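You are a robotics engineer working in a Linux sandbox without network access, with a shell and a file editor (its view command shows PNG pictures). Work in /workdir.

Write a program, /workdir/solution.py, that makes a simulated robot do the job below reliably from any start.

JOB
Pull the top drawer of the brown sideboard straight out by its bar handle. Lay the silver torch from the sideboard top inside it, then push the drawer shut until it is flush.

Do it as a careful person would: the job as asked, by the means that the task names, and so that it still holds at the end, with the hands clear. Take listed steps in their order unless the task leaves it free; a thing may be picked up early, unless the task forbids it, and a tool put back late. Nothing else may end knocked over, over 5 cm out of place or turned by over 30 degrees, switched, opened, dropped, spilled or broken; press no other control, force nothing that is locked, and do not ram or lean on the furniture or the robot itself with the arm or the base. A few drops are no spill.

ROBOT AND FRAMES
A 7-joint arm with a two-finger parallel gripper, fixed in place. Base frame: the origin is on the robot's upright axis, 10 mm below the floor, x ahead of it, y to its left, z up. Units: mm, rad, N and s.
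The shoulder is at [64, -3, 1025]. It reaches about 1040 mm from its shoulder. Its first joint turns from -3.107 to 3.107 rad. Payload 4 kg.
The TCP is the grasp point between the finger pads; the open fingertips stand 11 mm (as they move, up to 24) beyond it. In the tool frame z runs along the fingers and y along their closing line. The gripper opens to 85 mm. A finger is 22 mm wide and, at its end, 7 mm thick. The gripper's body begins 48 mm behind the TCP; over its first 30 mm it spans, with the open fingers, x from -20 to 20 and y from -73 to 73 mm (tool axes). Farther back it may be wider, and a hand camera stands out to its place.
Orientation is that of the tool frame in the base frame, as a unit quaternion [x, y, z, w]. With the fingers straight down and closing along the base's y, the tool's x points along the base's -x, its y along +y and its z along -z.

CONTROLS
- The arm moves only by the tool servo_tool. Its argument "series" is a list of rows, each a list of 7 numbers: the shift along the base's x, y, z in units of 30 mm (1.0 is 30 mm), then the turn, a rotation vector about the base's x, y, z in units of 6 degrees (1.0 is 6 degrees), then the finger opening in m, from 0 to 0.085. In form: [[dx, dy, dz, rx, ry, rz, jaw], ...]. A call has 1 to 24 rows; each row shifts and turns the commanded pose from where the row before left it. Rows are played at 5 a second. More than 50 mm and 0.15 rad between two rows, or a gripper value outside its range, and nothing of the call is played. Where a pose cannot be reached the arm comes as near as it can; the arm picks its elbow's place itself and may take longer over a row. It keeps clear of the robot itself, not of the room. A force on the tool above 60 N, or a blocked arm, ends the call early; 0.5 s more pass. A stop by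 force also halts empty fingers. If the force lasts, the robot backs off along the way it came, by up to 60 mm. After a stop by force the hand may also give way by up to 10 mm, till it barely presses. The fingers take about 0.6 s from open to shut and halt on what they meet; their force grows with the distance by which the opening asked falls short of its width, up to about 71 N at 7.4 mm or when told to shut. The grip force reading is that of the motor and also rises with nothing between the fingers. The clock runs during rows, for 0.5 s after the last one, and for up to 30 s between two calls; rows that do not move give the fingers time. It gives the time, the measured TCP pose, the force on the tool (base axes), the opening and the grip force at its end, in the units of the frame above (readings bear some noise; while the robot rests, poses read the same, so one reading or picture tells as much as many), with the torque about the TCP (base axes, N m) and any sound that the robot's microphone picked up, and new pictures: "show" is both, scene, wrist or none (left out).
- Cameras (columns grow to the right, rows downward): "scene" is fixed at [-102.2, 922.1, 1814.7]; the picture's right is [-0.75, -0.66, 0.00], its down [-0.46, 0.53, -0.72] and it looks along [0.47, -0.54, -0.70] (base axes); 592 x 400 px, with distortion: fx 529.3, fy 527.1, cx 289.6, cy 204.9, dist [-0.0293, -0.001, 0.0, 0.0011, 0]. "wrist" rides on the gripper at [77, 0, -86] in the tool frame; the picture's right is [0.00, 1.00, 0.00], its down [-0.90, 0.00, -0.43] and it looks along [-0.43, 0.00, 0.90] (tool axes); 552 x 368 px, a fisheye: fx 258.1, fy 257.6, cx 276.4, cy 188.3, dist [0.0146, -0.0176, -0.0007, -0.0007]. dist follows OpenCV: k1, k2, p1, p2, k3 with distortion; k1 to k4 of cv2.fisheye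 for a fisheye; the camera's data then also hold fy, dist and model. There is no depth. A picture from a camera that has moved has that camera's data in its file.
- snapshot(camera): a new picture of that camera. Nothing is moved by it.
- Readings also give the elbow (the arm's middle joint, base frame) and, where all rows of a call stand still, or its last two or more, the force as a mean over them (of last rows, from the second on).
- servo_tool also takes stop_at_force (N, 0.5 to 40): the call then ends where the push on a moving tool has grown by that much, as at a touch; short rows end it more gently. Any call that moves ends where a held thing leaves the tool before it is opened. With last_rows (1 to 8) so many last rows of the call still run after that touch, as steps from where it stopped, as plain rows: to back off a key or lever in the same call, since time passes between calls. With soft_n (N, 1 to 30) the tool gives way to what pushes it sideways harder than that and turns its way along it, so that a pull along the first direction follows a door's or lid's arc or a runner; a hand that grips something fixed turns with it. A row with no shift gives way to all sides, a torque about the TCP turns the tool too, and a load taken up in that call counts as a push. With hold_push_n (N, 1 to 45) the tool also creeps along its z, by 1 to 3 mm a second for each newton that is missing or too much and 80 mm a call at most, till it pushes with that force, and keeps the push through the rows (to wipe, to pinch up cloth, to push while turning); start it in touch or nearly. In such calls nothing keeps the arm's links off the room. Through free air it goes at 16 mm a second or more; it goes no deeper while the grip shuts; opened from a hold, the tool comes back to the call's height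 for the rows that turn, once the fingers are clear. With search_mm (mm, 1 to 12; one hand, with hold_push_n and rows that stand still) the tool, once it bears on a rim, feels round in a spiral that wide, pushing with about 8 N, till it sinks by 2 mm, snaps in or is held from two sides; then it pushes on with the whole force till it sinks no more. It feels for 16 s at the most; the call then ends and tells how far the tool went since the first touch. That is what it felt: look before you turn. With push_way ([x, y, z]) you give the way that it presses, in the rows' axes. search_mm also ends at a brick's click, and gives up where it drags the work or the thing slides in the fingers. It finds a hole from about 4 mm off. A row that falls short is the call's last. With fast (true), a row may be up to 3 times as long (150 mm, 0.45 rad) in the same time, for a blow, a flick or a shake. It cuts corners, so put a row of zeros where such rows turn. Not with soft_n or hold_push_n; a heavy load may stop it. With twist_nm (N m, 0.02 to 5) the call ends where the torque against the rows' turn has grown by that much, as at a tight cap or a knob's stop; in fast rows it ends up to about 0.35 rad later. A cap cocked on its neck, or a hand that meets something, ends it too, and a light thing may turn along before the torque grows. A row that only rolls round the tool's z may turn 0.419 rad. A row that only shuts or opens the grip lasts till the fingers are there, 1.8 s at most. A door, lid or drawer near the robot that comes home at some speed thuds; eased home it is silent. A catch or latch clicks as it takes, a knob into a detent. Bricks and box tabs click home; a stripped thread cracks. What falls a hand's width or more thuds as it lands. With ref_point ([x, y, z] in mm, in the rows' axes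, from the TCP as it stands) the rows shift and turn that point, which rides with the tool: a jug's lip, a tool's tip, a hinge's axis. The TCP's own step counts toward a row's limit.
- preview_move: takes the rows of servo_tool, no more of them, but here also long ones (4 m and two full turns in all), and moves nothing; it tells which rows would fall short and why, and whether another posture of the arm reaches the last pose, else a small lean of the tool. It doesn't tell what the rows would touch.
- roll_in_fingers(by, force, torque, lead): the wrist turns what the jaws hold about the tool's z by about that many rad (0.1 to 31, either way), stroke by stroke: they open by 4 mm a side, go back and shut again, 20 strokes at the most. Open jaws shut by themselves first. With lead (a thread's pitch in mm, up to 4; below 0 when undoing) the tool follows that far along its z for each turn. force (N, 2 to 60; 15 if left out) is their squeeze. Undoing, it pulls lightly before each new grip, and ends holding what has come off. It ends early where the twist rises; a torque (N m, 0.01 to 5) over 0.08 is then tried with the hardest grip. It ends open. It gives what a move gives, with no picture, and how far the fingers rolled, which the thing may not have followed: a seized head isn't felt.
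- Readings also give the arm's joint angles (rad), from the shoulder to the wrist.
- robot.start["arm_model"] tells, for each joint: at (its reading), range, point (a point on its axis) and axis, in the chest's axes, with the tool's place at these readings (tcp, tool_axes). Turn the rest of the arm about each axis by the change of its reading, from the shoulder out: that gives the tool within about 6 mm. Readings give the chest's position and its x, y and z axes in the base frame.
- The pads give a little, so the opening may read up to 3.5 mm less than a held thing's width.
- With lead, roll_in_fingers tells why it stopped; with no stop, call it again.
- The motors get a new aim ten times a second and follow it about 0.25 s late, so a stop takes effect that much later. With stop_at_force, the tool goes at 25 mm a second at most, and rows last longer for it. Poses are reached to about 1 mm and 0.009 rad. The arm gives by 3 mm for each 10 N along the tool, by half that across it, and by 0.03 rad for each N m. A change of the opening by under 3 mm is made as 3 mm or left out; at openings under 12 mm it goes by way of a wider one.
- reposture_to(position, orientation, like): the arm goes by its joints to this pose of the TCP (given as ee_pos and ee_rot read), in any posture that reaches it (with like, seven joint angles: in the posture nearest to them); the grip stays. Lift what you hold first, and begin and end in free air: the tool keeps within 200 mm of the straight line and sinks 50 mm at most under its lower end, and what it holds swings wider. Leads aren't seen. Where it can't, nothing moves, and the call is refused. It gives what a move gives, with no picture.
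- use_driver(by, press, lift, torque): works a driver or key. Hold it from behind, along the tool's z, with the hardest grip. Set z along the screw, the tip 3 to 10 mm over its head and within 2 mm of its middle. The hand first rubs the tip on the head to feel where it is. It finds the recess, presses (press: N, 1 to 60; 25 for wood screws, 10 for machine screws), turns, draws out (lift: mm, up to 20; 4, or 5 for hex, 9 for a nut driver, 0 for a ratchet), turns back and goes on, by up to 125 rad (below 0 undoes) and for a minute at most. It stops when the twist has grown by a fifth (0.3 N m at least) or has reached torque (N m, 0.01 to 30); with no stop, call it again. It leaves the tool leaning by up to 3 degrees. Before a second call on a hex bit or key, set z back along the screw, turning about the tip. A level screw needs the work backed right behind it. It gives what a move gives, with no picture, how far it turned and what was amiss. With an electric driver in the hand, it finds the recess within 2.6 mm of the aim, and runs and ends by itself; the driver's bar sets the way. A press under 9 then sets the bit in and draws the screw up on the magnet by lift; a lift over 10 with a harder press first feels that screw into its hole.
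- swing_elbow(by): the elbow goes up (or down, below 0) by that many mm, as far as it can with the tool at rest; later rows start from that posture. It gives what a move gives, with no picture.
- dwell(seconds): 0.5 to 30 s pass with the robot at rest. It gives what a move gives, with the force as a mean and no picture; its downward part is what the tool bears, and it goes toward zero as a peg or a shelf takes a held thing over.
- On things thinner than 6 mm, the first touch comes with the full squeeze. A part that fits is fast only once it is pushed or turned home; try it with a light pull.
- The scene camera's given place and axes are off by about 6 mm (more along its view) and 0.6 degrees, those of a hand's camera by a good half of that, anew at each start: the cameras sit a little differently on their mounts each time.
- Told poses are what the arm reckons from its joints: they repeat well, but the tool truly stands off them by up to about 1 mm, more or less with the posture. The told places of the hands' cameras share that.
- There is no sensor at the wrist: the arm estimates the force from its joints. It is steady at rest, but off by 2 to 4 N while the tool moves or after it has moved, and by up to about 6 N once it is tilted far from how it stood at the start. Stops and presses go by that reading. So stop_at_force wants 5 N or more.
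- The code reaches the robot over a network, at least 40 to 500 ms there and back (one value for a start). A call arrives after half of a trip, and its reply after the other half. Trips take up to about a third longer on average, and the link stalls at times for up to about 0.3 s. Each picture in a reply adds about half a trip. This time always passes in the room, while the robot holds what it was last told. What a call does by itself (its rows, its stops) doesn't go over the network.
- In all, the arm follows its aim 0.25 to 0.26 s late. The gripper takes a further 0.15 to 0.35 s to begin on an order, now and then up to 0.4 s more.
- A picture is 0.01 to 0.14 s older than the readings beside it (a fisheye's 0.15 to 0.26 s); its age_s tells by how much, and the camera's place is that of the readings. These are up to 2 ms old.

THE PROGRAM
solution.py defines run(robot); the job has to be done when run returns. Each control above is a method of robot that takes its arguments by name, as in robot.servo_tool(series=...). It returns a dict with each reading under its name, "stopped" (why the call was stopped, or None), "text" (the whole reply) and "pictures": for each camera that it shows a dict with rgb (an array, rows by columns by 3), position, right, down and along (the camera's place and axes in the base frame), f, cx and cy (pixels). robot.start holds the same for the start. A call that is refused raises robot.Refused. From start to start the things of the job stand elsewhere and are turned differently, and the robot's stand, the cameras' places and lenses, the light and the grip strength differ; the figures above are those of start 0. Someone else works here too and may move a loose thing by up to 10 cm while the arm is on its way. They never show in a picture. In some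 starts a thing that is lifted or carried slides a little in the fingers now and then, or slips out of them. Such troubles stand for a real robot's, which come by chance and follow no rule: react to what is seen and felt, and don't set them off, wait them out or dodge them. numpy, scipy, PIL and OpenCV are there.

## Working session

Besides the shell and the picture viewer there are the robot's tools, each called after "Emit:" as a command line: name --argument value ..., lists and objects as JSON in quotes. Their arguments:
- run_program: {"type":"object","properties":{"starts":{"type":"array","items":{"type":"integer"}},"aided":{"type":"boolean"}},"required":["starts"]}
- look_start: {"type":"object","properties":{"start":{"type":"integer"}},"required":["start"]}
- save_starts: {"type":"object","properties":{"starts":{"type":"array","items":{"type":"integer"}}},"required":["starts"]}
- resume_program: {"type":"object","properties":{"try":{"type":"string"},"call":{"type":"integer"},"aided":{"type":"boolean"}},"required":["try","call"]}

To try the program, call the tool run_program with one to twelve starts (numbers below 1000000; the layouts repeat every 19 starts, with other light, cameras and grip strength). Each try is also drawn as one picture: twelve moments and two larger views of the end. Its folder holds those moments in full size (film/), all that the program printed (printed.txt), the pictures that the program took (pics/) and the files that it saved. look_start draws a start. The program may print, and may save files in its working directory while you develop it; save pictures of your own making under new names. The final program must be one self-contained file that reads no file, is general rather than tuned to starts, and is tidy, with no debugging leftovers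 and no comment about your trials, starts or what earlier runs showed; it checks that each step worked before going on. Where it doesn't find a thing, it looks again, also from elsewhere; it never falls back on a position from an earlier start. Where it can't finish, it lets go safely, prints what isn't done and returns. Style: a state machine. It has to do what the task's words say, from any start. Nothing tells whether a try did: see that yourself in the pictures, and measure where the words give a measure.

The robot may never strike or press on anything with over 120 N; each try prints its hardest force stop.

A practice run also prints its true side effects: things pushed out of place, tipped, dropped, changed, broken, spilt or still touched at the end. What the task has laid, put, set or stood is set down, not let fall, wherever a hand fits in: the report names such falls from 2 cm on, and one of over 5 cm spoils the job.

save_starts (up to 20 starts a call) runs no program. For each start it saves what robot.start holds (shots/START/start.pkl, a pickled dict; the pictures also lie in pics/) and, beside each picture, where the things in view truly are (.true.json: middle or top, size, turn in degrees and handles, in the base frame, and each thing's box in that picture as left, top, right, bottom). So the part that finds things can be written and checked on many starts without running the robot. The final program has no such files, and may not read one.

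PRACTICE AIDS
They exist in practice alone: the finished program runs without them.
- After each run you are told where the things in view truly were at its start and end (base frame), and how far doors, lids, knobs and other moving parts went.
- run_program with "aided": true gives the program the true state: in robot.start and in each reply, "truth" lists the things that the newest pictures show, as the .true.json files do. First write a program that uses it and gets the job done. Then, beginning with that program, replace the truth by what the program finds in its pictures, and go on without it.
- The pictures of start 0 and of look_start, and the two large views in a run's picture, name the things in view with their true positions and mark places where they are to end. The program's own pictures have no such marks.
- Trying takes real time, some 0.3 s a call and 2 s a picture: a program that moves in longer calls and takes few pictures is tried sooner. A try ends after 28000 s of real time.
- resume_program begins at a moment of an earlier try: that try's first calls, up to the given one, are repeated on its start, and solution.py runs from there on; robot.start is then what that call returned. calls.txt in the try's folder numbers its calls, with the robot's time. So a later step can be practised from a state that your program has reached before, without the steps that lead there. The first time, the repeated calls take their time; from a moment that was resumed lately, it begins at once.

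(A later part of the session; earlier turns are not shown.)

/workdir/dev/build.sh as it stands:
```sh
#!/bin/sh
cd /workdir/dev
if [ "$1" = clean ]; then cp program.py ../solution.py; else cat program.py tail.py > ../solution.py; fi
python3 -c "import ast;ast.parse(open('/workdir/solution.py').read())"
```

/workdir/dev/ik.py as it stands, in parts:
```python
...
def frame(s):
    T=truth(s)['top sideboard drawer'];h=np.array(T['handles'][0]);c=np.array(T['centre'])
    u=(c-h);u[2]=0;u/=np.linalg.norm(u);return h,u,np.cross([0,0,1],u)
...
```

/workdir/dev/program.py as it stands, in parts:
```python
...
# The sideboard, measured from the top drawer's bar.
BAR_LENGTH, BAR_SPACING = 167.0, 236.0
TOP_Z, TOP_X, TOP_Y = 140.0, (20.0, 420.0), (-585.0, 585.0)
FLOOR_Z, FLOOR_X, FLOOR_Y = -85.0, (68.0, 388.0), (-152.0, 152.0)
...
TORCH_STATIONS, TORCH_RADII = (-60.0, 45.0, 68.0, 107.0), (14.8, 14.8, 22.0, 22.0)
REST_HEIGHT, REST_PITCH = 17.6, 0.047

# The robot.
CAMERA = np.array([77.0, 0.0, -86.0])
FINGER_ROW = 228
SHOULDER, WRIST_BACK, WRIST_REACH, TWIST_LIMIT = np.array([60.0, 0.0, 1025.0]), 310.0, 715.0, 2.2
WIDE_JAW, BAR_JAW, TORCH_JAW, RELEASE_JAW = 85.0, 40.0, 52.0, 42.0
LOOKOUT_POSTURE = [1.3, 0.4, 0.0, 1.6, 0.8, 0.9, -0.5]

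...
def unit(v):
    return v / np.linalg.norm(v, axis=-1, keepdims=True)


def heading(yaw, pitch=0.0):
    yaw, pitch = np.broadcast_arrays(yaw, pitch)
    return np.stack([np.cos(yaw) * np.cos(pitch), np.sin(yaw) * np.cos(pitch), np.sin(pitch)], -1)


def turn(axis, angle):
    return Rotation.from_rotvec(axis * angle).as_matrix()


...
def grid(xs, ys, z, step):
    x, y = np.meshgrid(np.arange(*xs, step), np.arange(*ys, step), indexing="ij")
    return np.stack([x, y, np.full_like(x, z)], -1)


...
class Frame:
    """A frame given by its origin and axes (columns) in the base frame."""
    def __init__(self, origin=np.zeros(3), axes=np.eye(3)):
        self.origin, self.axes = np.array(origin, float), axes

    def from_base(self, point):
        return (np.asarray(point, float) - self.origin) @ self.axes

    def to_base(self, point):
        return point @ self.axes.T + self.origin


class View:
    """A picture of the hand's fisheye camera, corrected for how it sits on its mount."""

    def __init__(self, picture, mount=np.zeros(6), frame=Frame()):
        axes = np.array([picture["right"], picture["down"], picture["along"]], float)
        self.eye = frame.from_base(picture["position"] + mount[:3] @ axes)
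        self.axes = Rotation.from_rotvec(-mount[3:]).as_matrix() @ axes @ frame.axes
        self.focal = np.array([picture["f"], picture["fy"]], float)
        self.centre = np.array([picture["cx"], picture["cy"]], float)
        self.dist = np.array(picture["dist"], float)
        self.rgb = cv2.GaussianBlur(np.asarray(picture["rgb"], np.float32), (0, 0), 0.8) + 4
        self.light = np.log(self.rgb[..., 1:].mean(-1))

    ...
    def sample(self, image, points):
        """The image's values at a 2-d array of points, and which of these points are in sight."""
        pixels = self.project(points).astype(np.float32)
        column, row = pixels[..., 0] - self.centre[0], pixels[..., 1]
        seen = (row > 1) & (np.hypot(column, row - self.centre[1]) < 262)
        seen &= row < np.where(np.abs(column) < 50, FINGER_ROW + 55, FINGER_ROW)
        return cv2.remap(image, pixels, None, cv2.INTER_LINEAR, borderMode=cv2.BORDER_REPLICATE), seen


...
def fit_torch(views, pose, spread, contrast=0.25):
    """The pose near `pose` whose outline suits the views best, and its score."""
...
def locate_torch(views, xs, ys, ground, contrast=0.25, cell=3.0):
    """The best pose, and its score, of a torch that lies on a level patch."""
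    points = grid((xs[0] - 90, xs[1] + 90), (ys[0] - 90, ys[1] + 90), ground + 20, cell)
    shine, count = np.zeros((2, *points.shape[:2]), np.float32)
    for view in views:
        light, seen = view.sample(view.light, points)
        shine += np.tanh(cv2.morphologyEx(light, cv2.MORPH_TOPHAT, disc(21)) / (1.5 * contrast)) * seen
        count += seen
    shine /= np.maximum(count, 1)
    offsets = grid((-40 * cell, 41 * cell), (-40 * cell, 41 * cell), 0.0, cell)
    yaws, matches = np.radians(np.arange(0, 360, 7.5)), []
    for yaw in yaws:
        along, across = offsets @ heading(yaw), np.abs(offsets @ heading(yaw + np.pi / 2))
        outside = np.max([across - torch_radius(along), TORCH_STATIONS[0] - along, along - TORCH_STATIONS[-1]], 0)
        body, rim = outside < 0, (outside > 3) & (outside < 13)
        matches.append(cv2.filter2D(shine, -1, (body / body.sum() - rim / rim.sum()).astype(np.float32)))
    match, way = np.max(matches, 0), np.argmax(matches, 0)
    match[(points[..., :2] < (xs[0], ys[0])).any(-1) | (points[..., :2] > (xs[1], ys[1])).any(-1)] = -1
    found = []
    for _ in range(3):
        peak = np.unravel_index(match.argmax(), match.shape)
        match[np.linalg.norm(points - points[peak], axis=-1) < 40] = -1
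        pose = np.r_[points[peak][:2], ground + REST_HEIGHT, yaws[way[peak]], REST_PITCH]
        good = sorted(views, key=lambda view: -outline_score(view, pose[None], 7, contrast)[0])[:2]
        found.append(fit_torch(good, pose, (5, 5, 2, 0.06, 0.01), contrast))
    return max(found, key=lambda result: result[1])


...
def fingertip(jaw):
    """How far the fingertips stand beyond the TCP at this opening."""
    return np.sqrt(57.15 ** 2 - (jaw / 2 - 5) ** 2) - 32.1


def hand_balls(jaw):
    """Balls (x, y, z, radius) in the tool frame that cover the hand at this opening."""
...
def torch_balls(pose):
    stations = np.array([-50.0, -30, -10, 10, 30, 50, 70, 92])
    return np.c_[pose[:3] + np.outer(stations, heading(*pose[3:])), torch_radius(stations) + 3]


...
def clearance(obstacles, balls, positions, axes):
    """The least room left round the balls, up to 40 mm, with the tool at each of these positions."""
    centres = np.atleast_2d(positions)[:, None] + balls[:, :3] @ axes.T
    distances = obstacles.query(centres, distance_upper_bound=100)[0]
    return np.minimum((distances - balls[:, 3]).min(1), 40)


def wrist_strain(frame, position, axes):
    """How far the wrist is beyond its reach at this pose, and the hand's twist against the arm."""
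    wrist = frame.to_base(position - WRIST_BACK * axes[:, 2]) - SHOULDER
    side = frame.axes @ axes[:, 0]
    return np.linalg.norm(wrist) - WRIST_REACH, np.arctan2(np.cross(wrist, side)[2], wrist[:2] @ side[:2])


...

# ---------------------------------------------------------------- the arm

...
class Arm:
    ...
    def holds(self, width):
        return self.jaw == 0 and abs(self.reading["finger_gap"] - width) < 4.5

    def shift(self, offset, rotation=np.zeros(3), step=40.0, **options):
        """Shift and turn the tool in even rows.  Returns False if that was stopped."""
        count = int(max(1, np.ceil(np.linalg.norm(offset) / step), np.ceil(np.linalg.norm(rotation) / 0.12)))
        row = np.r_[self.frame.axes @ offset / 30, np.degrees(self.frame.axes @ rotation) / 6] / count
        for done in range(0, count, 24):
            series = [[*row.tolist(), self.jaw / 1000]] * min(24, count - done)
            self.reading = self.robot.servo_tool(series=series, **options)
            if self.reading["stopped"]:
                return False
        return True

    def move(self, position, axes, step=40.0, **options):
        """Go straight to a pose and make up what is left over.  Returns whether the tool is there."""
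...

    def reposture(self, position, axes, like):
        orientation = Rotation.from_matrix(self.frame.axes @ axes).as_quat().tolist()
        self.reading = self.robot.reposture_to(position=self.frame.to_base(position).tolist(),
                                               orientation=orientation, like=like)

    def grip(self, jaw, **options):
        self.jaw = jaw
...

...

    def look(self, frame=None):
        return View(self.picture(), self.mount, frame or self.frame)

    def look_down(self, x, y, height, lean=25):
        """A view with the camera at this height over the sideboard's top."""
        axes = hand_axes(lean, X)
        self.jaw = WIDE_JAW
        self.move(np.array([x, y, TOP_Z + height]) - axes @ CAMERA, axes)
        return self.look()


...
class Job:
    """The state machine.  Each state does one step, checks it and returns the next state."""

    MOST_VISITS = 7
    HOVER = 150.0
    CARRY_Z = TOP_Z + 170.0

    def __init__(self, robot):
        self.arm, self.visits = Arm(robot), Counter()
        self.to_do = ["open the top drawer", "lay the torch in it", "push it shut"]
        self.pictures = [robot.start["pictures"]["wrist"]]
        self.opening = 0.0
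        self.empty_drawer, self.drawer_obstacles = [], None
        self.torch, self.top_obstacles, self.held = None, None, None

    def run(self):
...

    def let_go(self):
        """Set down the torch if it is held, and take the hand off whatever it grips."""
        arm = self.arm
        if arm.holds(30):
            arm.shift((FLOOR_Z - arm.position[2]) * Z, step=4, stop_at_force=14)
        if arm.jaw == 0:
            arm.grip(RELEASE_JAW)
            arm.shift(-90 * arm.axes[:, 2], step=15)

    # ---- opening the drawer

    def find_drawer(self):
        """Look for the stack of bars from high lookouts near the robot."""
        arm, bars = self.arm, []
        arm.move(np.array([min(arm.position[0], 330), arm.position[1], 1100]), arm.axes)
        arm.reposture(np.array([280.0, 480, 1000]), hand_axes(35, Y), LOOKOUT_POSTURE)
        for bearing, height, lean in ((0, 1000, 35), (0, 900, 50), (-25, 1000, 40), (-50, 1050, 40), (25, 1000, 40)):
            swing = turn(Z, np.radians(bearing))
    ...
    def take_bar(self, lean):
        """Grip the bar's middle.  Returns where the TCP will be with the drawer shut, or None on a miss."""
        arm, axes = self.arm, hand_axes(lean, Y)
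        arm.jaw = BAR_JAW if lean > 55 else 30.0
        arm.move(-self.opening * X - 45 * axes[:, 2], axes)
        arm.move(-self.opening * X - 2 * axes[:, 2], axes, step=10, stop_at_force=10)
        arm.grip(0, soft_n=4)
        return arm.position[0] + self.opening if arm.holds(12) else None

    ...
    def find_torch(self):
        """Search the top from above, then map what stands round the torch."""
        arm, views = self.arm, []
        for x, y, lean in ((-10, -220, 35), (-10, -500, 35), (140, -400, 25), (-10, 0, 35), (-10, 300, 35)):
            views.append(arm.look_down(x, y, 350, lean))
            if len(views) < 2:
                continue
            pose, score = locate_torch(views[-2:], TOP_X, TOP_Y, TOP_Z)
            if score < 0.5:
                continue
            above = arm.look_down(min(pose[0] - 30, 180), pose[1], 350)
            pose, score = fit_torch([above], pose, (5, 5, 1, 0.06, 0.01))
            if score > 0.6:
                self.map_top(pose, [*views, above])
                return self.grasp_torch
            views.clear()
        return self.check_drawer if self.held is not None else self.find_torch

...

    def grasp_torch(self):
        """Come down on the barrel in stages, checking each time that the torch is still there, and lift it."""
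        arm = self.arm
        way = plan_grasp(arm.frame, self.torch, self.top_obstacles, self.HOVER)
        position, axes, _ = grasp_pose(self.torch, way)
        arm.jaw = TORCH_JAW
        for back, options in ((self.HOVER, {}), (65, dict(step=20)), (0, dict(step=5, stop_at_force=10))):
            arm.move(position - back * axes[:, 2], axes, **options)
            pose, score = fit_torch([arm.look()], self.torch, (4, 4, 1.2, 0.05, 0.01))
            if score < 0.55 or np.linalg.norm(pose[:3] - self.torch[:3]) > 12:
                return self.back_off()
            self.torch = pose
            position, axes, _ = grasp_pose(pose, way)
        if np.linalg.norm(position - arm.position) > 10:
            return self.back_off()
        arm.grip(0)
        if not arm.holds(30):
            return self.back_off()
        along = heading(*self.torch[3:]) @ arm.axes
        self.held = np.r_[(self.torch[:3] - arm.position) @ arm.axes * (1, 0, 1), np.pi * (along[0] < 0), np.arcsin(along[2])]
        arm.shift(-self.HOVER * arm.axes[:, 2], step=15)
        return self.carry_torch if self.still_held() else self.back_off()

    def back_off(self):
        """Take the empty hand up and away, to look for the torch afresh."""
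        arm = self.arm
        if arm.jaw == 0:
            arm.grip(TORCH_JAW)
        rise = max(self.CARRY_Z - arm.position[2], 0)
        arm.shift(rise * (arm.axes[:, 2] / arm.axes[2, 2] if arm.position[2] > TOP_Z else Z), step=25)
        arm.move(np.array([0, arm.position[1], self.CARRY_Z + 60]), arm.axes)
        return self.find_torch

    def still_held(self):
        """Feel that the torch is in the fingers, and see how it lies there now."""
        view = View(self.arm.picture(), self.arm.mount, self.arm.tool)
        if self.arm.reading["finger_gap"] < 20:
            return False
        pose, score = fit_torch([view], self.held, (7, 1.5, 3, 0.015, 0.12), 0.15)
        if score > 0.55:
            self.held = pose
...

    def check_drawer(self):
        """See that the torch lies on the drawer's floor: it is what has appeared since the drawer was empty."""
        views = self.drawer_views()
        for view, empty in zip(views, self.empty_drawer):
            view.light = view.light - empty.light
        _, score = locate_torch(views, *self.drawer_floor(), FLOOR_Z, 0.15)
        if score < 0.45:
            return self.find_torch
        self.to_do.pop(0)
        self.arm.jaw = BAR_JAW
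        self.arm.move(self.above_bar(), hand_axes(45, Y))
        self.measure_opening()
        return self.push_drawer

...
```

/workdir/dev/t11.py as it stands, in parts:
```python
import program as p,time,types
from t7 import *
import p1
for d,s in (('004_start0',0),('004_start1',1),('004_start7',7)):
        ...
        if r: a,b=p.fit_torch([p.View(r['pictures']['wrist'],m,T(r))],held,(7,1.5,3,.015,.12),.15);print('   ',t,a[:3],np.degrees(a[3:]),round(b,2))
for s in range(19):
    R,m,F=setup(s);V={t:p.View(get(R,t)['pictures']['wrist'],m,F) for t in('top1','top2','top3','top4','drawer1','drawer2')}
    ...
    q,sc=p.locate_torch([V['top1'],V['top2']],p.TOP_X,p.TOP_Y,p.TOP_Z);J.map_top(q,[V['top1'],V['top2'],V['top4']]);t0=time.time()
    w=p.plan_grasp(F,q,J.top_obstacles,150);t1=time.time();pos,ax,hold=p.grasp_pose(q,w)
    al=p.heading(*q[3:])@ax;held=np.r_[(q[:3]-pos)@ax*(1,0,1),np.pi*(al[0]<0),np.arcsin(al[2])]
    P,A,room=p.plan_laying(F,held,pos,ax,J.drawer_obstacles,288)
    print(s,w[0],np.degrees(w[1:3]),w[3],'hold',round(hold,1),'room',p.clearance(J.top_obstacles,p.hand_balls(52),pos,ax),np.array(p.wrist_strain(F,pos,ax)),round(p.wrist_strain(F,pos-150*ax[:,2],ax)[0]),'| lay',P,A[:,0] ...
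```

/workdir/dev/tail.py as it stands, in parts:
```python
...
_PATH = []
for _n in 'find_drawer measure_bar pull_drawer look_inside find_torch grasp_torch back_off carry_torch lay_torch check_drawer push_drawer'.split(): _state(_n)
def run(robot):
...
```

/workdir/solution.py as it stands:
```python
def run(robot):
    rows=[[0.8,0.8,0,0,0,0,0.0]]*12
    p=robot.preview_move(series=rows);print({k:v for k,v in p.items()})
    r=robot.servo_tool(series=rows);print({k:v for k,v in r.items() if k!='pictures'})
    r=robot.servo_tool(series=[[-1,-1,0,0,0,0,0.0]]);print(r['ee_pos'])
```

```bash
cd /workdir/dev && python3 - <<'E'
s=open('program.py').read()
def rep(a,b,n=1):
    global s
    assert s.count(a)>=1,a
    s=s.replace(a,b)
def between(a,b,new):
    global s
    i=s.index(a);j=s.index(b,i);s=s[:i]+new+s[j:]
rep('FINGER_ROW = 228\n','')
rep('''    def __init__(self, picture, mount=np.zeros(6), frame=Frame()):
''','''    def __init__(self, picture, mount=np.zeros(6), frame=Frame(), jaw=WIDE_JAW):
        self.finger_row, self.finger_column = 198 + 0.35 * jaw, 0.9 * jaw - 5
''')
rep('''        seen &= row < np.where(np.abs(column) < 50, FINGER_ROW + 55, FINGER_ROW)
''','''        seen &= row < self.finger_row + 60 * (np.abs(column) < self.finger_column)
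''')
rep('''found.append(fit_torch(good, pose, (5, 5, 2, 0.06, 0.01), contrast))''','''found.append(fit_torch(good, pose, LYING_SPREAD, contrast))''')
rep('''REST_HEIGHT, REST_PITCH = 17.6, 0.047
''','''REST_HEIGHT, REST_PITCH = 17.6, 0.047
LYING_SPREAD = (5, 5, 0.05, 0.06, 0.001)
''')
between('def wrist_strain','# ---------------------------------------------------------------- the arm','''def overreach(frame, position, axes):
    """How far the wrist is beyond its reach with the tool at this pose."""
    return np.linalg.norm(frame.to_base(position - WRIST_BACK * axes[:, 2]) - SHOULDER, axis=-1) - WRIST_REACH


def twist(frame, position, axes):
    """The hand's turn against the arm, which the last joint has to make."""
    outward, side = frame.to_base(position) - SHOULDER, frame.axes @ axes[:, 0]
    return np.arctan2(np.cross(outward, side)[2], outward[:2] @ side[:2])


def within_reach(frame, position, axes):
    """These axes, leaned away from the robot as far as it takes to reach the position."""
    pivot = unit(np.cross(position - frame.from_base(SHOULDER), Z))
    leaned = (turn(pivot, lean) @ axes for lean in np.radians(range(0, 40, 2)))
    return next((way for way in leaned if overreach(frame, position, way) <= 0), axes)


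def finger_drop(axes, jaws):
    """How far the lowest corner of a fingertip gets below the TCP at these openings."""
    return max(np.abs(axes[2]) @ (11, jaw / 2 + 7, fingertip(jaw)) for jaw in jaws)


def grasp_pose(torch, way):
    """The tool's pose for a grasp of this way, and how far the shut pads then reach past the torch's axis."""
    facing, roll, pitch, station = way
    along = heading(torch[3])
    axes = turn(along, roll) @ np.c_[facing * along, np.cross(facing * along, Z), -Z] @ turn(Y, pitch)
    depth = (finger_drop(axes, (BARREL, TORCH_JAW)) + 3 - REST_HEIGHT - station * REST_PITCH) / -axes[2, 2]
    return torch[:3] + station * heading(*torch[3:]) - depth * axes[:, 2], axes, fingertip(BARREL) - depth


def plan_grasp(frame, torch, obstacles):
    """The way to grasp (camera's side, roll, pitch, place on the barrel) that is safest and in reach."""
    balls = hand_balls(TORCH_JAW)
    balls[:, 3] += 0.14 * np.clip(-balls[:, 2], 0, 100)

    def cost(way):
        facing, roll, pitch, station = way
        position, axes, hold = grasp_pose(torch, way)
        path = position - np.outer(np.linspace(0, HOVER, 4), axes[:, 2])
        room, beyond = clearance(obstacles, balls, path, axes).min(), overreach(frame, path, axes).clip(0)
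        return np.sum(np.square([
            roll / 0.35, max(pitch / 0.35, -pitch / 0.15), station / 15, facing < 0, max(12 - room, 0) / 5,
            max(7 - hold, 0) / 2, beyond[0] / 4, beyond[-1] / 15, 30 * (abs(twist(frame, position, axes)) > TWIST_LIMIT)]))

    return min(product((1, -1), np.radians(range(-28, 29, 4)), np.radians(range(-24, 37, 6)), (0, -12, -24)), key=cost)


def plan_laying(frame, held, position, axes, obstacles, opening):
    """The tool's pose, in reach from this one, that lays the held torch level in the drawer with room to spare."""
    along = unit(heading(*held[3:]) * (1, 0, 1))
    in_tool, (now_x, now_y, _) = np.c_[along, Y, np.cross(along, Y)], axes @ along
    spots = grid((FLOOR_X[0] - opening + 30, TOP_X[0] - 30), (FLOOR_Y[0] + 32, FLOOR_Y[1] - 31),
                 FLOOR_Z + REST_HEIGHT, 8.0).reshape(-1, 3)
    options = []
    for swing in np.radians(range(-135, 136, 15)):
        yaw = np.arctan2(now_y, now_x) + swing
        lying, closing = heading(yaw, REST_PITCH), -np.sign(along[0]) * heading(yaw + np.pi / 2)
        upright = np.c_[lying, closing, np.cross(lying, closing)] @ in_tool.T
        goal_twist = twist(frame, spots.mean(0), upright)
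        if abs(goal_twist) > TWIST_LIMIT or abs(goal_twist - twist(frame, position, axes)) > np.pi:
            continue
        torch_room = clearance(obstacles, torch_balls(held), spots - upright @ held[:3], upright)
        free = torch_room > torch_room.max() - 25
        for roll in np.radians(range(-16, 17, 8)):
            goal = turn(lying, roll) @ upright
            places = spots[free] - goal @ held[:3]
            room = np.minimum(torch_room[free], clearance(obstacles, hand_balls(RELEASE_JAW), places, goal))
            beyond = np.maximum(overreach(frame, places, goal), overreach(frame, places + ENTRY_HEIGHT * Z, goal))
            sunk = FLOOR_Z - places[0, 2] + finger_drop(goal, (BARREL, RELEASE_JAW))
            cost = ((30 - room).clip(0) / 6) ** 2 + (beyond.clip(0) / 3) ** 2
            cost += (swing / 2) ** 2 + (roll / 0.3) ** 2 + (max(sunk, 0) / 3) ** 2
            options.append((cost.min(), places[cost.argmin()], goal, room[cost.argmin()]))
    return min(options, key=lambda option: option[0])[1:]


''')
rep('''LOOKOUT_POSTURE''','''HOVER, CARRY_Z, ENTRY_HEIGHT = 150.0, TOP_Z + 170.0, TOP_Z + 45.0 - FLOOR_Z
LOOKOUT_POSTURE''') if False else None
rep('''LOOKOUT_POSTURE = [''','''HOVER, CARRY_Z, ENTRY_HEIGHT = 150.0, TOP_Z + 170.0, TOP_Z + 45.0 - FLOOR_Z
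LOOKOUT_POSTURE = [''')
rep('BAR_LENGTH, BAR_SPACING = 167.0, 236.0','BAR_LENGTH, BAR_WIDTH, BAR_SPACING = 167.0, 12.0, 236.0')
rep('REST_HEIGHT, REST_PITCH = 17.6, 0.047','BARREL, REST_HEIGHT, REST_PITCH = 29.5, 17.6, 0.047')
rep('holds(12)','holds(BAR_WIDTH)');rep('holds(30)','holds(BARREL)')
rep('''            if self.reading["stopped"]:
''','''            if self.reading["stopped"] or "out of reach" in self.reading["text"]:
''')
rep('Returns False if that was stopped.','Returns False if that was stopped or fell short.')
rep('''    def reposture(self''','''    def travel(self, position, axes, step=40.0):
        """Move through free air, leaning the hand if the reach calls for it."""
        return self.move(position, within_reach(self.frame, position, axes), step)

    def reposture(self''')
between('    def look(self, frame=None)','    def look_down','''    def look(self, in_tool_frame=False):
        picture = self.picture()
        return View(picture, self.mount, self.tool if in_tool_frame else self.frame, self.reading["finger_gap"])

''')
rep('''        self.move(np.array([x, y, TOP_Z + height]) - axes @ CAMERA, axes)''','''        self.travel(np.array([x, y, TOP_Z + height]) - axes @ CAMERA, axes)''')
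rep('''    HOVER = 150.0
    CARRY_Z = TOP_Z + 170.0
''','')
rep('self.HOVER','HOVER');rep('self.CARRY_Z','CARRY_Z')
rep('fit_torch([above], pose, (5, 5, 1, 0.06, 0.01))','fit_torch([above], pose, LYING_SPREAD)')
rep('''        self.torch, self.top_obstacles, self.held = None, None, None
''','''        self.torch, self.top_obstacles = None, None
        self.pick, self.held, self.place = None, None, None
''')
between('    def let_go','    # ---- opening','''    def let_go(self):
        """Take the hand off whatever it grips; a held torch is first put back where it lay."""
        arm = self.arm
        if arm.holds(BARREL):
            self.put_back()
        elif arm.jaw == 0:
            arm.grip(BAR_JAW)
            arm.shift(-90 * arm.axes[:, 2], step=15)

''')
between('    def grasp_torch','    def check_drawer','''    def grasp_torch(self):
        """Come down on the barrel in stages, checking each time that the torch is still there, and lift it."""
        arm = self.arm
        way = plan_grasp(arm.frame, self.torch, self.top_obstacles)
        position, axes, _ = grasp_pose(self.torch, way)
        arm.jaw = TORCH_JAW
        for back, options in ((HOVER, {}), (65, dict(step=20)), (0, dict(step=5, stop_at_force=10))):
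            arm.move(position - back * axes[:, 2], axes, **options)
            pose, score = fit_torch([arm.look()], self.torch, LYING_SPREAD)
            if score < 0.5 or np.linalg.norm(pose[:3] - self.torch[:3]) > 12:
                return self.back_off
            if back:
                self.torch = pose
                position, axes, _ = grasp_pose(pose, way)
        if np.linalg.norm(position - arm.position) > 10:
            return self.back_off
        arm.grip(0)
        if not arm.holds(BARREL):
            return self.back_off
        along = heading(*self.torch[3:]) @ arm.axes
        self.pick, self.place = (arm.position, arm.axes), None
        self.held = np.r_[(self.torch[:3] - arm.position) @ arm.axes * (1, 0, 1), np.pi * (along[0] < 0), np.arcsin(along[2])]
        arm.shift(-HOVER * arm.axes[:, 2], step=15)
        return self.carry_torch

    def back_off(self):
        """Take the empty hand up and away, to look for the torch afresh."""
        arm = self.arm
        over_drawer = arm.position[0] < TOP_X[0]
        if arm.jaw == 0:
            arm.grip(TORCH_JAW)
        way_up = Z if over_drawer else arm.axes[:, 2] / arm.axes[2, 2]
        arm.shift(max(CARRY_Z - 20 - arm.position[2], 0) * way_up, step=25)
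        arm.travel(np.array([min(arm.position[0], 0), arm.position[1], CARRY_Z + 60]), arm.axes)
        return self.check_drawer if over_drawer else self.find_torch

    def still_held(self):
        """Feel that the torch is in the fingers; where it is seen to have slid, plan its laying anew."""
        arm = self.arm
        view = arm.look(in_tool_frame=True)
        if not arm.holds(BARREL):
            return False
        _, as_before = fit_torch([view], self.held, (1.5, 1.5, 1.5, 0.015, 0.02), 0.15)
        pose, score = fit_torch([view], self.held, (7, 1.5, 3, 0.015, 0.12), 0.15)
        if score > max(0.7, as_before + 0.3):
            self.held, self.place = pose, None
        if self.place is None:
            self.place = plan_laying(arm.frame, self.held, arm.position, arm.axes, self.drawer_obstacles, self.opening)[:2]
        return True

    def carry_torch(self):
        """Carry the torch along the top's front strip, so that it is never over the open floor."""
        arm = self.arm
        start = arm.position[1]
        corner = np.clip(start, -170, 170)
        for x, y, turned in ((70, start, False), (60, corner, True), (-70, 0.4 * corner, True)):
            if not self.still_held():
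                return self.back_off
            if not arm.travel(np.array([x, y, CARRY_Z]), self.place[1] if turned else arm.axes, step=25):
                return self.put_back if arm.holds(BARREL) else self.back_off
        return self.lay_torch

    def put_back(self):
        """Set the torch down again where it was taken up, to grasp it anew."""
        arm, (position, axes) = self.arm, self.pick
        arm.shift(max(CARRY_Z - 40 - arm.position[2], 0) * Z, step=20)
        arm.travel(np.r_[np.minimum(arm.position[0], -30), arm.position[1], CARRY_Z], arm.axes, step=25)
        arm.travel(np.array([70, position[1], CARRY_Z]), axes, step=25)
        arm.move(position - HOVER * axes[:, 2], axes, step=25)
        arm.move(position - 40 * axes[:, 2], axes, step=10)
        arm.shift(55 * axes[:, 2], step=3, stop_at_force=16)
        arm.grip(TORCH_JAW)
        arm.shift(-HOVER * axes[:, 2], step=20)
        return self.back_off

    # ---- laying it in and shutting the drawer

    def lay_torch(self):
        """Lower the torch in stages till the floor bears it, and let go."""
        arm = self.arm
        for height in (ENTRY_HEIGHT, 110, 35):
            if not self.still_held():
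                return self.back_off
            position, axes = self.place
            lined_up = height == ENTRY_HEIGHT or arm.move(np.r_[position[:2], arm.position[2]], axes, step=15)
            if not (lined_up and arm.move(position + height * Z, axes, step=20)):
                return self.put_back if arm.holds(BARREL) else self.back_off
        for force in (12, 22):
            arm.shift((position[2] - 25 - arm.position[2]) * Z, step=3, stop_at_force=force)
            if arm.position[2] < position[2] + 10:
                arm.grip(RELEASE_JAW)
                arm.shift(30 * Z, step=10)
                arm.shift((position[2] + ENTRY_HEIGHT - arm.position[2]) * Z, step=30)
                return self.check_drawer
        return self.put_back

''')
open('program.py','w').write(s)
t=open('t11.py').read()
i=t.index("for s in range(19)")
t="import program as p,time,types\nfrom t7 import *\n"+t[i:].replace(",J.top_obstacles,150)",",J.top_obstacles)").replace("np.array(p.wrist_strain(F,pos,ax)),round(p.wrist_strain(F,pos-150*ax[:,2],ax)[0])","round(p.overreach(F,pos,ax)),round(p.twist(F,pos,ax),1),round(p.overreach(F,pos-150*ax[:,2],ax))").replace("round(room),","round(room),round(p.overreach(F,P,A)),round(p.overreach(F,P+270*UP,A)),")
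open('t11.py','w').write(t)
E
sed -i "s/ back_off carry_torch / back_off put_back carry_torch /" tail.py && ./build.sh && python3 t11.py
```

```text
0 1 [ 8. 12.] 0 hold 9.6 room [22.8] -13 -0.3 -7 | lay [-112.8   54.7  -53.1] [0.9 0.4 0.2] [ 0.2  0.1 -1. ] 22 -89 -76 0.4 0.6
1 1 [20. -6.] 0 hold 5.5 room [31.2] -2 -1.8 -21 | lay [-124.6   69.1  -49. ] [ 1.  -0.2 -0.1] [-0.1  0.2 -1. ] 24 -16 -8 0.6 0.4
2 1 [4. 6.] 0 hold 12.0 room [20.4] -23 -0.3 -2 | lay [-119.2   55.5  -55.3] [0.9 0.4 0.1] [ 0.1  0.  -1. ] 25 -78 -71 0.3 0.6
3 1 [-12.   0.] 0 hold 10.3 room [40.] -34 1.8 -22 | lay [-126.    56.   -53.5] [0.9 0.5 0. ] [ 0.  0. -1.] 28 -35 -21 0.6 0.5
4 1 [8. 0.] 0 hold 11.7 room [28.3] -42 -1.4 -21 | lay [-125.6   62.3  -55. ] [1.  0.2 0. ] [-0.   0.1 -1. ] 28 -52 -42 0.4 0.5
5 1 [-16.  12.] 0 hold 6.7 room [20.2] -16 1.5 -21 | lay [-121.    45.8  -50.3] [0.8 0.6 0.2] [ 0.2  0.1 -1. ] 21 -113 -106 0.5 0.6
6 1 [8. 6.] 0 hold 10.6 room [20.3] -31 -0.1 -9 | lay [-119.3   55.4  -53.9] [0.9 0.4 0.1] [ 0.1  0.  -1. ] 25 -89 -81 0.5 0.6
7 1 [0. 0.] 0 hold 14.6 room [35.9] -174 1.4 -123 | lay [-126.    56.   -57.8] [ 0.9  0.5 -0. ] [-0. -0. -1.] 26 -22 -11 0.4 0.6
8 1 [8. 6.] 0 hold 10.6 room [20.4] -22 -0.1 0 | lay [-119.3   55.4  -53.9] [0.9 0.4 0.1] [ 0.1  0.  -1. ] 25 -94 -86 0.6 0.6
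9 1 [ 8. 18.] 0 hold 8.7 room [21.8] -18 -0.2 -30 | lay [-113.5   52.1  -52.8] [0.9 0.4 0.3] [ 0.2  0.3 -0.9] 20 -130 -124 0.5 0.5
10 1 [-20.   0.] 0 hold 6.7 room [18.] -43 1.8 -53 | lay [-126.    48.   -49.9] [0.8 0.6 0. ] [ 0.  0. -1.] 28 -63 -48 0.4 0.6
11 1 [4. 0.] 0 hold 13.1 room [33.] -29 -1.5 1 | lay [-118.    56.   -56.3] [0.9 0.4 0. ] [ 0.  0. -1.] 28 -35 -26 0.5 0.4
12 1 [0. 0.] 0 hold 14.6 room [38.4] -86 -1.7 -44 | lay [-126.    56.   -57.8] [0.9 0.4 0. ] [ 0.  0. -1.] 27 -22 -16 0.4 0.4
13 1 [20.  0.] 0 hold 6.7 room [14.8] -51 -1.8 -59 | lay [-118.    56.   -49.9] [0.9 0.5 0. ] [ 0.  0. -1.] 29 -50 -34 0.5 0.4
14 1 [12.  0.] 0 hold 10.3 room [29.8] -30 -1.5 -21 | lay [-125.3   62.2  -53.6] [0.9 0.4 0. ] [-0.   0.1 -1. ] 29 -50 -41 0.5 0.5
15 1 [8. 6.] 0 hold 10.6 room [22.1] -48 -0.3 -26 | lay [-119.3   55.4  -53.9] [0.9 0.4 0.1] [ 0.1  0.  -1. ] 25 -45 -34 0.4 0.6
16 1 [ 8. 12.] 0 hold 9.6 room [21.4] -12 -0.2 -10 | lay [-112.7   54.7  -53.1] [0.9 0.4 0.2] [ 0.2  0.1 -1. ] 22 -82 -77 0.6 0.6
17 1 [8. 6.] 0 hold 10.6 room [21.3] -32 -0.3 -9 | lay [-119.3   55.4  -53.9] [0.9 0.4 0.1] [ 0.1  0.  -1. ] 25 -37 -24 0.5 0.6
18 1 [4. 0.] 0 hold 13.1 room [19.5] -68 -0.2 -27 | lay [-126.    56.   -56.3] [0.9 0.4 0. ] [ 0.  0. -1.] 28 -75 -64 0.4 0.6
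```

Emit:
run_program --starts '[13,21,22,23,24,25,26,27,28,29,30,31]'

```text
start 13: the program ran to its end; ended at 222 s after 106 calls; force stops 0; side effects: none; picture: runs/009_start13/film.png
truly, at the start (base frame, mm): top sideboard drawer middle [740.0, 495.0, 640.0], slid to 0.0 (shut 0.0, open 308.0); torch middle [817.0, 2.0, 832.0], turned -105.0 degrees; usb stick middle [691.0, 170.0, 814.0], turned -17.0 degrees; pen middle [708.0, 51.0, 814.0], turned -57.0 degrees; paper cup middle [776.0, 255.0, 866.0], turned -87.0 degrees; tumbler middle [719.0, 374.0, 855.0], turned -87.0 degrees
truly, at the end (base frame, mm): top sideboard drawer middle [740.0, 495.0, 640.0], slid to 0.0 (shut 0.0, open 308.0); tumbler middle [719.0, 374.0, 855.0], turned -87.0 degrees; water bottle middle [760.0, 517.0, 916.0], turned -87.0 degrees; usb stick middle [691.0, 170.0, 814.0], turned -17.0 degrees; lid middle [760.0, 517.0, 1019.0], turned -87.0 degrees
truly, parts that move: top sideboard drawer slides from 0 (shut) to 308 (open) mm: 0 at the start, 0 to 291.9 on the way, 0 at the end; middle sideboard drawer slides from 0 (shut) to 308 (open) mm: 0 at the start, 0 to 0 on the way, 0 at the end; left sideboard door turns from 0 (shut) to 108 (open) degrees: 0 at the start, 0 to 0 on the way, 0 at the end
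Done: the torch lies in the top drawer, which is shut.
fi_d me_b pu_d lo_i fi_t gr_t ba_o fi_t gr_t ca_t ba_o fi_t gr_t ca_t la_t ch_d pu_d

start 21: the program ran to its end; ended at 127 s after 72 calls; force stops 0; side effects: none; picture: runs/009_start21/film.png
truly, at the start (base frame, mm): top sideboard drawer middle [784.0, 393.0, 623.0], slid to 0.0 (shut 0.0, open 308.0); torch middle [803.0, 35.0, 815.0], turned -12.0 degrees; usb stick middle [678.0, 81.0, 797.0], turned -27.0 degrees; paper cup middle [777.0, 149.0, 849.0], turned -97.0 degrees; pen middle [673.0, -40.0, 797.0], turned -67.0 degrees; tumbler middle [742.0, 277.0, 838.0], turned -97.0 degrees
truly, at the end (base frame, mm): top sideboard drawer middle [784.0, 393.0, 623.0], slid to -0.0 (shut 0.0, open 308.0); tumbler middle [742.0, 277.0, 838.0], turned -97.0 degrees; water bottle middle [808.0, 410.0, 899.0], turned -97.0 degrees; usb stick middle [678.0, 81.0, 797.0], turned -27.0 degrees; lid middle [808.0, 410.0, 1002.0], turned -97.0 degrees
truly, parts that move: top sideboard drawer slides from 0 (shut) to 308 (open) mm: 0 at the start, 0 to 293.7 on the way, -0 at the end; middle sideboard drawer slides from 0 (shut) to 308 (open) mm: 0 at the start, 0 to 0 on the way, 0 at the end; right sideboard door turns from 0 (shut) to 108 (open) degrees: 0 at the start, 0 to 0 on the way, 0 at the end; left sideboard door turns from 0 (shut) to 108 (open) degrees: 0 at the start, 0 to 0 on the way, 0 at the end
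Done: the torch lies in the top drawer, which is shut.
fi_d me_b pu_d lo_i fi_t gr_t ca_t la_t ch_d pu_d

start 22: the program ran to its end; ended at 147 s after 72 calls; force stops 0; side effects: none; picture: runs/009_start22/film.png
truly, at the start (base frame, mm): top sideboard drawer middle [749.0, 499.0, 639.0], slid to 0.0 (shut 0.0, open 308.0); torch middle [792.0, -11.0, 831.0], turned 102.0 degrees
truly, at the end (base frame, mm): top sideboard drawer middle [749.0, 499.0, 639.0], slid to -0.0 (shut 0.0, open 308.0); tumbler middle [723.0, 379.0, 854.0], turned -89.0 degrees; water bottle middle [770.0, 519.0, 915.0], turned -89.0 degrees; usb stick middle [685.0, 195.0, 817.0], turned -19.0 degrees; lid middle [770.0, 519.0, 1018.0], turned -89.0 degrees
truly, parts that move: top sideboard drawer slides from 0 (shut) to 308 (open) mm: 0 at the start, 0 to 293.6 on the way, -0 at the end; middle sideboard drawer slides from 0 (shut) to 308 (open) mm: 0 at the start, 0 to 0 on the way, 0 at the end; left sideboard door turns from 0 (shut) to 108 (open) degrees: 0 at the start, 0 to 0 on the way, 0 at the end
Done: the torch lies in the top drawer, which is shut.
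fi_d me_b pu_d lo_i fi_t gr_t ca_t la_t ch_d pu_d

start 23: the program ran to its end; ended at 145 s after 72 calls; force stops 0; side effects: none; picture: runs/009_start23/film.png
truly, at the start (base frame, mm): top sideboard drawer middle [801.0, 427.0, 632.0], slid to 0.0 (shut 0.0, open 308.0); torch middle [772.0, -7.0, 824.0], turned -81.0 degrees; pen middle [657.0, -44.0, 806.0], turned -64.0 degrees; usb stick middle [657.0, 77.0, 806.0], turned -24.0 degrees; paper cup middle [753.0, 149.0, 858.0], turned -94.0 degrees
truly, at the end (base frame, mm): top sideboard drawer middle [801.0, 427.0, 632.0], slid to 0.0 (shut 0.0, open 308.0); tumbler middle [763.0, 309.0, 847.0], turned -94.0 degrees; water bottle middle [824.0, 445.0, 908.0], turned -94.0 degrees; usb stick middle [657.0, 77.0, 806.0], turned -24.0 degrees; lid middle [824.0, 445.0, 1011.0], turned -94.0 degrees; paper cup middle [753.0, 149.0, 858.0], turned -94.0 degrees
truly, parts that move: top sideboard drawer slides from 0 (shut) to 308 (open) mm: 0 at the start, 0 to 293.1 on the way, 0 at the end; middle sideboard drawer slides from 0 (shut) to 308 (open) mm: 0 at the start, 0 to 0 on the way, 0 at the end; right sideboard door turns from 0 (shut) to 108 (open) degrees: 0 at the start, 0 to 0 on the way, 0 at the end; left sideboard door turns from 0 (shut) to 108 (open) degrees: 0 at the start, 0 to 0 on the way, 0 at the end
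Done: the torch lies in the top drawer, which is shut.
fi_d me_b pu_d lo_i fi_t gr_t ca_t la_t ch_d pu_d

start 24: the program ran to its end; ended at 131 s after 73 calls; force stops 0; side effects: none; picture: runs/009_start24/film.png
truly, at the start (base frame, mm): top sideboard drawer middle [771.0, 472.0, 621.0], slid to 0.0 (shut 0.0, open 308.0); torch middle [848.0, 1.0, 813.0], turned 83.0 degrees
truly, at the end (base frame, mm): top sideboard drawer middle [771.0, 472.0, 621.0], slid to 0.0 (shut 0.0, open 308.0); tumbler middle [748.0, 351.0, 836.0], turned -88.0 degrees; water bottle middle [792.0, 493.0, 897.0], turned -88.0 degrees; lid middle [792.0, 493.0, 1000.0], turned -88.0 degrees; usb stick middle [717.0, 143.0, 795.0], turned -18.0 degrees
truly, parts that move: top sideboard drawer slides from 0 (shut) to 308 (open) mm: 0 at the start, 0 to 290.3 on the way, 0 at the end; middle sideboard drawer slides from 0 (shut) to 308 (open) mm: 0 at the start, 0 to 0 on the way, 0 at the end; left sideboard door turns from 0 (shut) to 108 (open) degrees: 0 at the start, 0 to 0 on the way, 0 at the end
Done: the torch lies in the top drawer, which is shut.
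fi_d me_b pu_d lo_i fi_t gr_t ca_t la_t ch_d pu_d

start 25: the program ran to its end; ended at 138 s after 71 calls; force stops 0; side effects: none; picture: runs/009_start25/film.png
truly, at the start (base frame, mm): top sideboard drawer middle [716.0, 492.0, 622.0], slid to 0.0 (shut 0.0, open 308.0); torch middle [797.0, 62.0, 814.0], turned -2.0 degrees
truly, at the end (base frame, mm): top sideboard drawer middle [716.0, 492.0, 622.0], slid to 0.0 (shut 0.0, open 308.0); tumbler middle [693.0, 371.0, 838.0], turned -87.0 degrees; water bottle middle [737.0, 513.0, 898.0], turned -87.0 degrees; lid middle [737.0, 513.0, 1002.0], turned -87.0 degrees
truly, parts that move: top sideboard drawer slides from 0 (shut) to 308 (open) mm: 0 at the start, 0 to 295.3 on the way, 0 at the end; middle sideboard drawer slides from 0 (shut) to 308 (open) mm: 0 at the start, 0 to 0 on the way, 0 at the end; right sideboard door turns from 0 (shut) to 108 (open) degrees: 0 at the start, 0 to 0 on the way, 0 at the end; left sideboard door turns from 0 (shut) to 108 (open) degrees: 0 at the start, 0 to 0 on the way, 0 at the end
Done: the torch lies in the top drawer, which is shut.
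fi_d me_b pu_d lo_i fi_t gr_t ca_t la_t ch_d pu_d

start 26: the program ran to its end; ended at 371 s after 195 calls; force stops 0; side effects: none; picture: runs/009_start26/film.png
truly, at the start (base frame, mm): top sideboard drawer middle [641.0, 601.0, 638.0], slid to 0.0 (shut 0.0, open 308.0); torch middle [574.0, 132.0, 830.0], turned 94.0 degrees
truly, at the end (base frame, mm): top sideboard drawer middle [347.0, 569.0, 638.0], slid to 295.6 (shut 0.0, open 308.0); torch middle [605.0, 63.0, 830.0], turned 96.0 degrees; top sideboard drawer inside top [404.0, 575.0, 583.0], turned -84.0 degrees; pen middle [663.0, 121.0, 812.0], turned -54.0 degrees; usb stick middle [640.0, 239.0, 812.0], turned -14.0 degrees; paper cup middle [721.0, 328.0, 864.0], turned -84.0 degrees; pen pot middle [875.0, 113.0, 856.0], turned -84.0 degrees
truly, parts that move: top sideboard drawer slides from 0 (shut) to 308 (open) mm: 0 at the start, 0 to 295.6 on the way, 295.6 at the end; middle sideboard drawer slides from 0 (shut) to 308 (open) mm: 0 at the start, 0 to 0 on the way, 0 at the end; right sideboard door turns from 0 (shut) to 108 (open) degrees: 0 at the start, 0 to 0 on the way, 0 at the end
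Stopped (too many tries to find torch). Not done: lay the torch in it, push it shut.
fi_d me_b pu_d lo_i fi_t gr_t ba_o fi_t gr_t ca_t ba_o fi_t gr_t ca_t pu_b ba_o fi_t gr_t ca_t pu_b ba_o fi_t gr_t ca_t pu_b ba_o fi_t gr_t ca_t pu_b ba_o fi_t gr_t ca_t pu_b ba_o

start 27: the program ran to its end; ended at 138 s after 72 calls; force stops 0; side effects: none; picture: runs/009_start27/film.png
truly, at the start (base frame, mm): top sideboard drawer middle [772.0, 404.0, 623.0], slid to 0.0 (shut 0.0, open 308.0); torch middle [805.0, -43.0, 815.0], turned -9.0 degrees
truly, at the end (base frame, mm): top sideboard drawer middle [772.0, 404.0, 623.0], slid to 0.0 (shut 0.0, open 308.0); tumbler middle [736.0, 286.0, 838.0], turned -94.0 degrees; water bottle middle [795.0, 422.0, 899.0], turned -94.0 degrees; lid middle [795.0, 422.0, 1002.0], turned -94.0 degrees
truly, parts that move: top sideboard drawer slides from 0 (shut) to 308 (open) mm: 0 at the start, 0 to 294.9 on the way, 0 at the end; middle sideboard drawer slides from 0 (shut) to 308 (open) mm: 0 at the start, 0 to 0 on the way, 0 at the end; right sideboard door turns from 0 (shut) to 108 (open) degrees: 0 at the start, 0 to 0 on the way, 0 at the end; left sideboard door turns from 0 (shut) to 108 (open) degrees: 0 at the start, 0 to 0 on the way, 0 at the end
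Done: the torch lies in the top drawer, which is shut.
fi_d me_b pu_d lo_i fi_t gr_t ca_t la_t ch_d pu_d

start 28: the program ran to its end; ended at 141 s after 72 calls; force stops 0; side effects: none; picture: runs/009_start28/film.png
truly, at the start (base frame, mm): top sideboard drawer middle [818.0, 395.0, 632.0], slid to 0.0 (shut 0.0, open 308.0); torch middle [880.0, -4.0, 823.0], turned -11.0 degrees
truly, at the end (base frame, mm): top sideboard drawer middle [818.0, 395.0, 632.0], slid to 0.0 (shut 0.0, open 308.0); tumbler middle [777.0, 279.0, 847.0], turned -96.0 degrees; water bottle middle [842.0, 413.0, 907.0], turned -96.0 degrees; lid middle [842.0, 413.0, 1011.0], turned -96.0 degrees
truly, parts that move: top sideboard drawer slides from 0 (shut) to 308 (open) mm: 0 at the start, 0 to 296.4 on the way, 0 at the end; middle sideboard drawer slides from 0 (shut) to 308 (open) mm: 0 at the start, 0 to 0 on the way, 0 at the end; left sideboard door turns from 0 (shut) to 108 (open) degrees: 0 at the start, 0 to 0 on the way, 0 at the end
Done: the torch lies in the top drawer, which is shut.
fi_d me_b pu_d lo_i fi_t gr_t ca_t la_t ch_d pu_d

start 29: the program ran to its end; ended at 133 s after 72 calls; force stops 0; side effects: none; picture: runs/009_start29/film.png
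truly, at the start (base frame, mm): top sideboard drawer middle [817.0, 360.0, 639.0], slid to 0.0 (shut 0.0, open 308.0); torch middle [803.0, -177.0, 830.0], turned 85.0 degrees; usb stick middle [701.0, -33.0, 812.0], turned -27.0 degrees; paper cup middle [800.0, 36.0, 864.0], turned -97.0 degrees; pen middle [697.0, -153.0, 813.0], turned -67.0 degrees; tumbler middle [775.0, 245.0, 854.0], turned -97.0 degrees
truly, at the end (base frame, mm): top sideboard drawer middle [817.0, 360.0, 639.0], slid to 0.0 (shut 0.0, open 308.0); tumbler middle [775.0, 245.0, 854.0], turned -97.0 degrees; water bottle middle [841.0, 378.0, 914.0], turned -97.0 degrees; lid middle [841.0, 378.0, 1018.0], turned -97.0 degrees
truly, parts that move: top sideboard drawer slides from 0 (shut) to 308 (open) mm: 0 at the start, 0 to 293.8 on the way, 0 at the end; middle sideboard drawer slides from 0 (shut) to 308 (open) mm: 0 at the start, 0 to 0 on the way, 0 at the end; left sideboard door turns from 0 (shut) to 108 (open) degrees: 0 at the start, 0 to 0 on the way, 0 at the end
Done: the torch lies in the top drawer, which is shut.
fi_d me_b pu_d lo_i fi_t gr_t ca_t la_t ch_d pu_d

start 30: the program ran to its end; ended at 134 s after 72 calls; force stops 0; side effects: none; picture: runs/009_start30/film.png
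truly, at the start (base frame, mm): top sideboard drawer middle [707.0, 538.0, 631.0], slid to 0.0 (shut 0.0, open 308.0); torch middle [751.0, 100.0, 823.0], turned -78.0 degrees
truly, at the end (base frame, mm): top sideboard drawer middle [707.0, 538.0, 631.0], slid to 0.0 (shut 0.0, open 308.0); tumbler middle [690.0, 416.0, 847.0], turned -85.0 degrees; water bottle middle [727.0, 560.0, 907.0], turned -85.0 degrees; lid middle [727.0, 560.0, 1011.0], turned -85.0 degrees; usb stick middle [638.0, 171.0, 805.0], turned -15.0 degrees
truly, parts that move: top sideboard drawer slides from 0 (shut) to 308 (open) mm: 0 at the start, 0 to 294.1 on the way, 0 at the end; middle sideboard drawer slides from 0 (shut) to 308 (open) mm: 0 at the start, 0 to 0 on the way, 0 at the end; right sideboard door turns from 0 (shut) to 108 (open) degrees: 0 at the start, 0 to 0 on the way, 0 at the end; left sideboard door turns from 0 (shut) to 108 (open) degrees: 0 at the start, 0 to 0 on the way, 0 at the end
Done: the torch lies in the top drawer, which is shut.
fi_d me_b pu_d lo_i fi_t gr_t ca_t la_t ch_d pu_d

start 31: the program ran to its end; ended at 168 s after 72 calls; force stops 0; side effects: none; picture: runs/009_start31/film.png
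truly, at the start (base frame, mm): top sideboard drawer middle [795.0, 457.0, 622.0], slid to 0.0 (shut 0.0, open 308.0); torch middle [667.0, 128.0, 813.0], turned -82.0 degrees; pen middle [752.0, -21.0, 796.0], turned -62.0 degrees; usb stick middle [746.0, 99.0, 795.0], turned -22.0 degrees
truly, at the end (base frame, mm): top sideboard drawer middle [795.0, 457.0, 622.0], slid to 0.0 (shut 0.0, open 308.0); tumbler middle [763.0, 338.0, 837.0], turned -92.0 degrees; water bottle middle [817.0, 477.0, 897.0], turned -92.0 degrees; lid middle [817.0, 477.0, 1001.0], turned -92.0 degrees
truly, parts that move: top sideboard drawer slides from 0 (shut) to 308 (open) mm: 0 at the start, 0 to 295.3 on the way, 0 at the end; middle sideboard drawer slides from 0 (shut) to 308 (open) mm: 0 at the start, 0 to 0 on the way, 0 at the end; right sideboard door turns from 0 (shut) to 108 (open) degrees: 0 at the start, 0 to 0 on the way, 0 at the end; left sideboard door turns from 0 (shut) to 108 (open) degrees: 0 at the start, 0 to 0 on the way, 0 at the end
Done: the torch lies in the top drawer, which is shut.
fi_d me_b pu_d lo_i fi_t gr_t ca_t la_t ch_d pu_d
```

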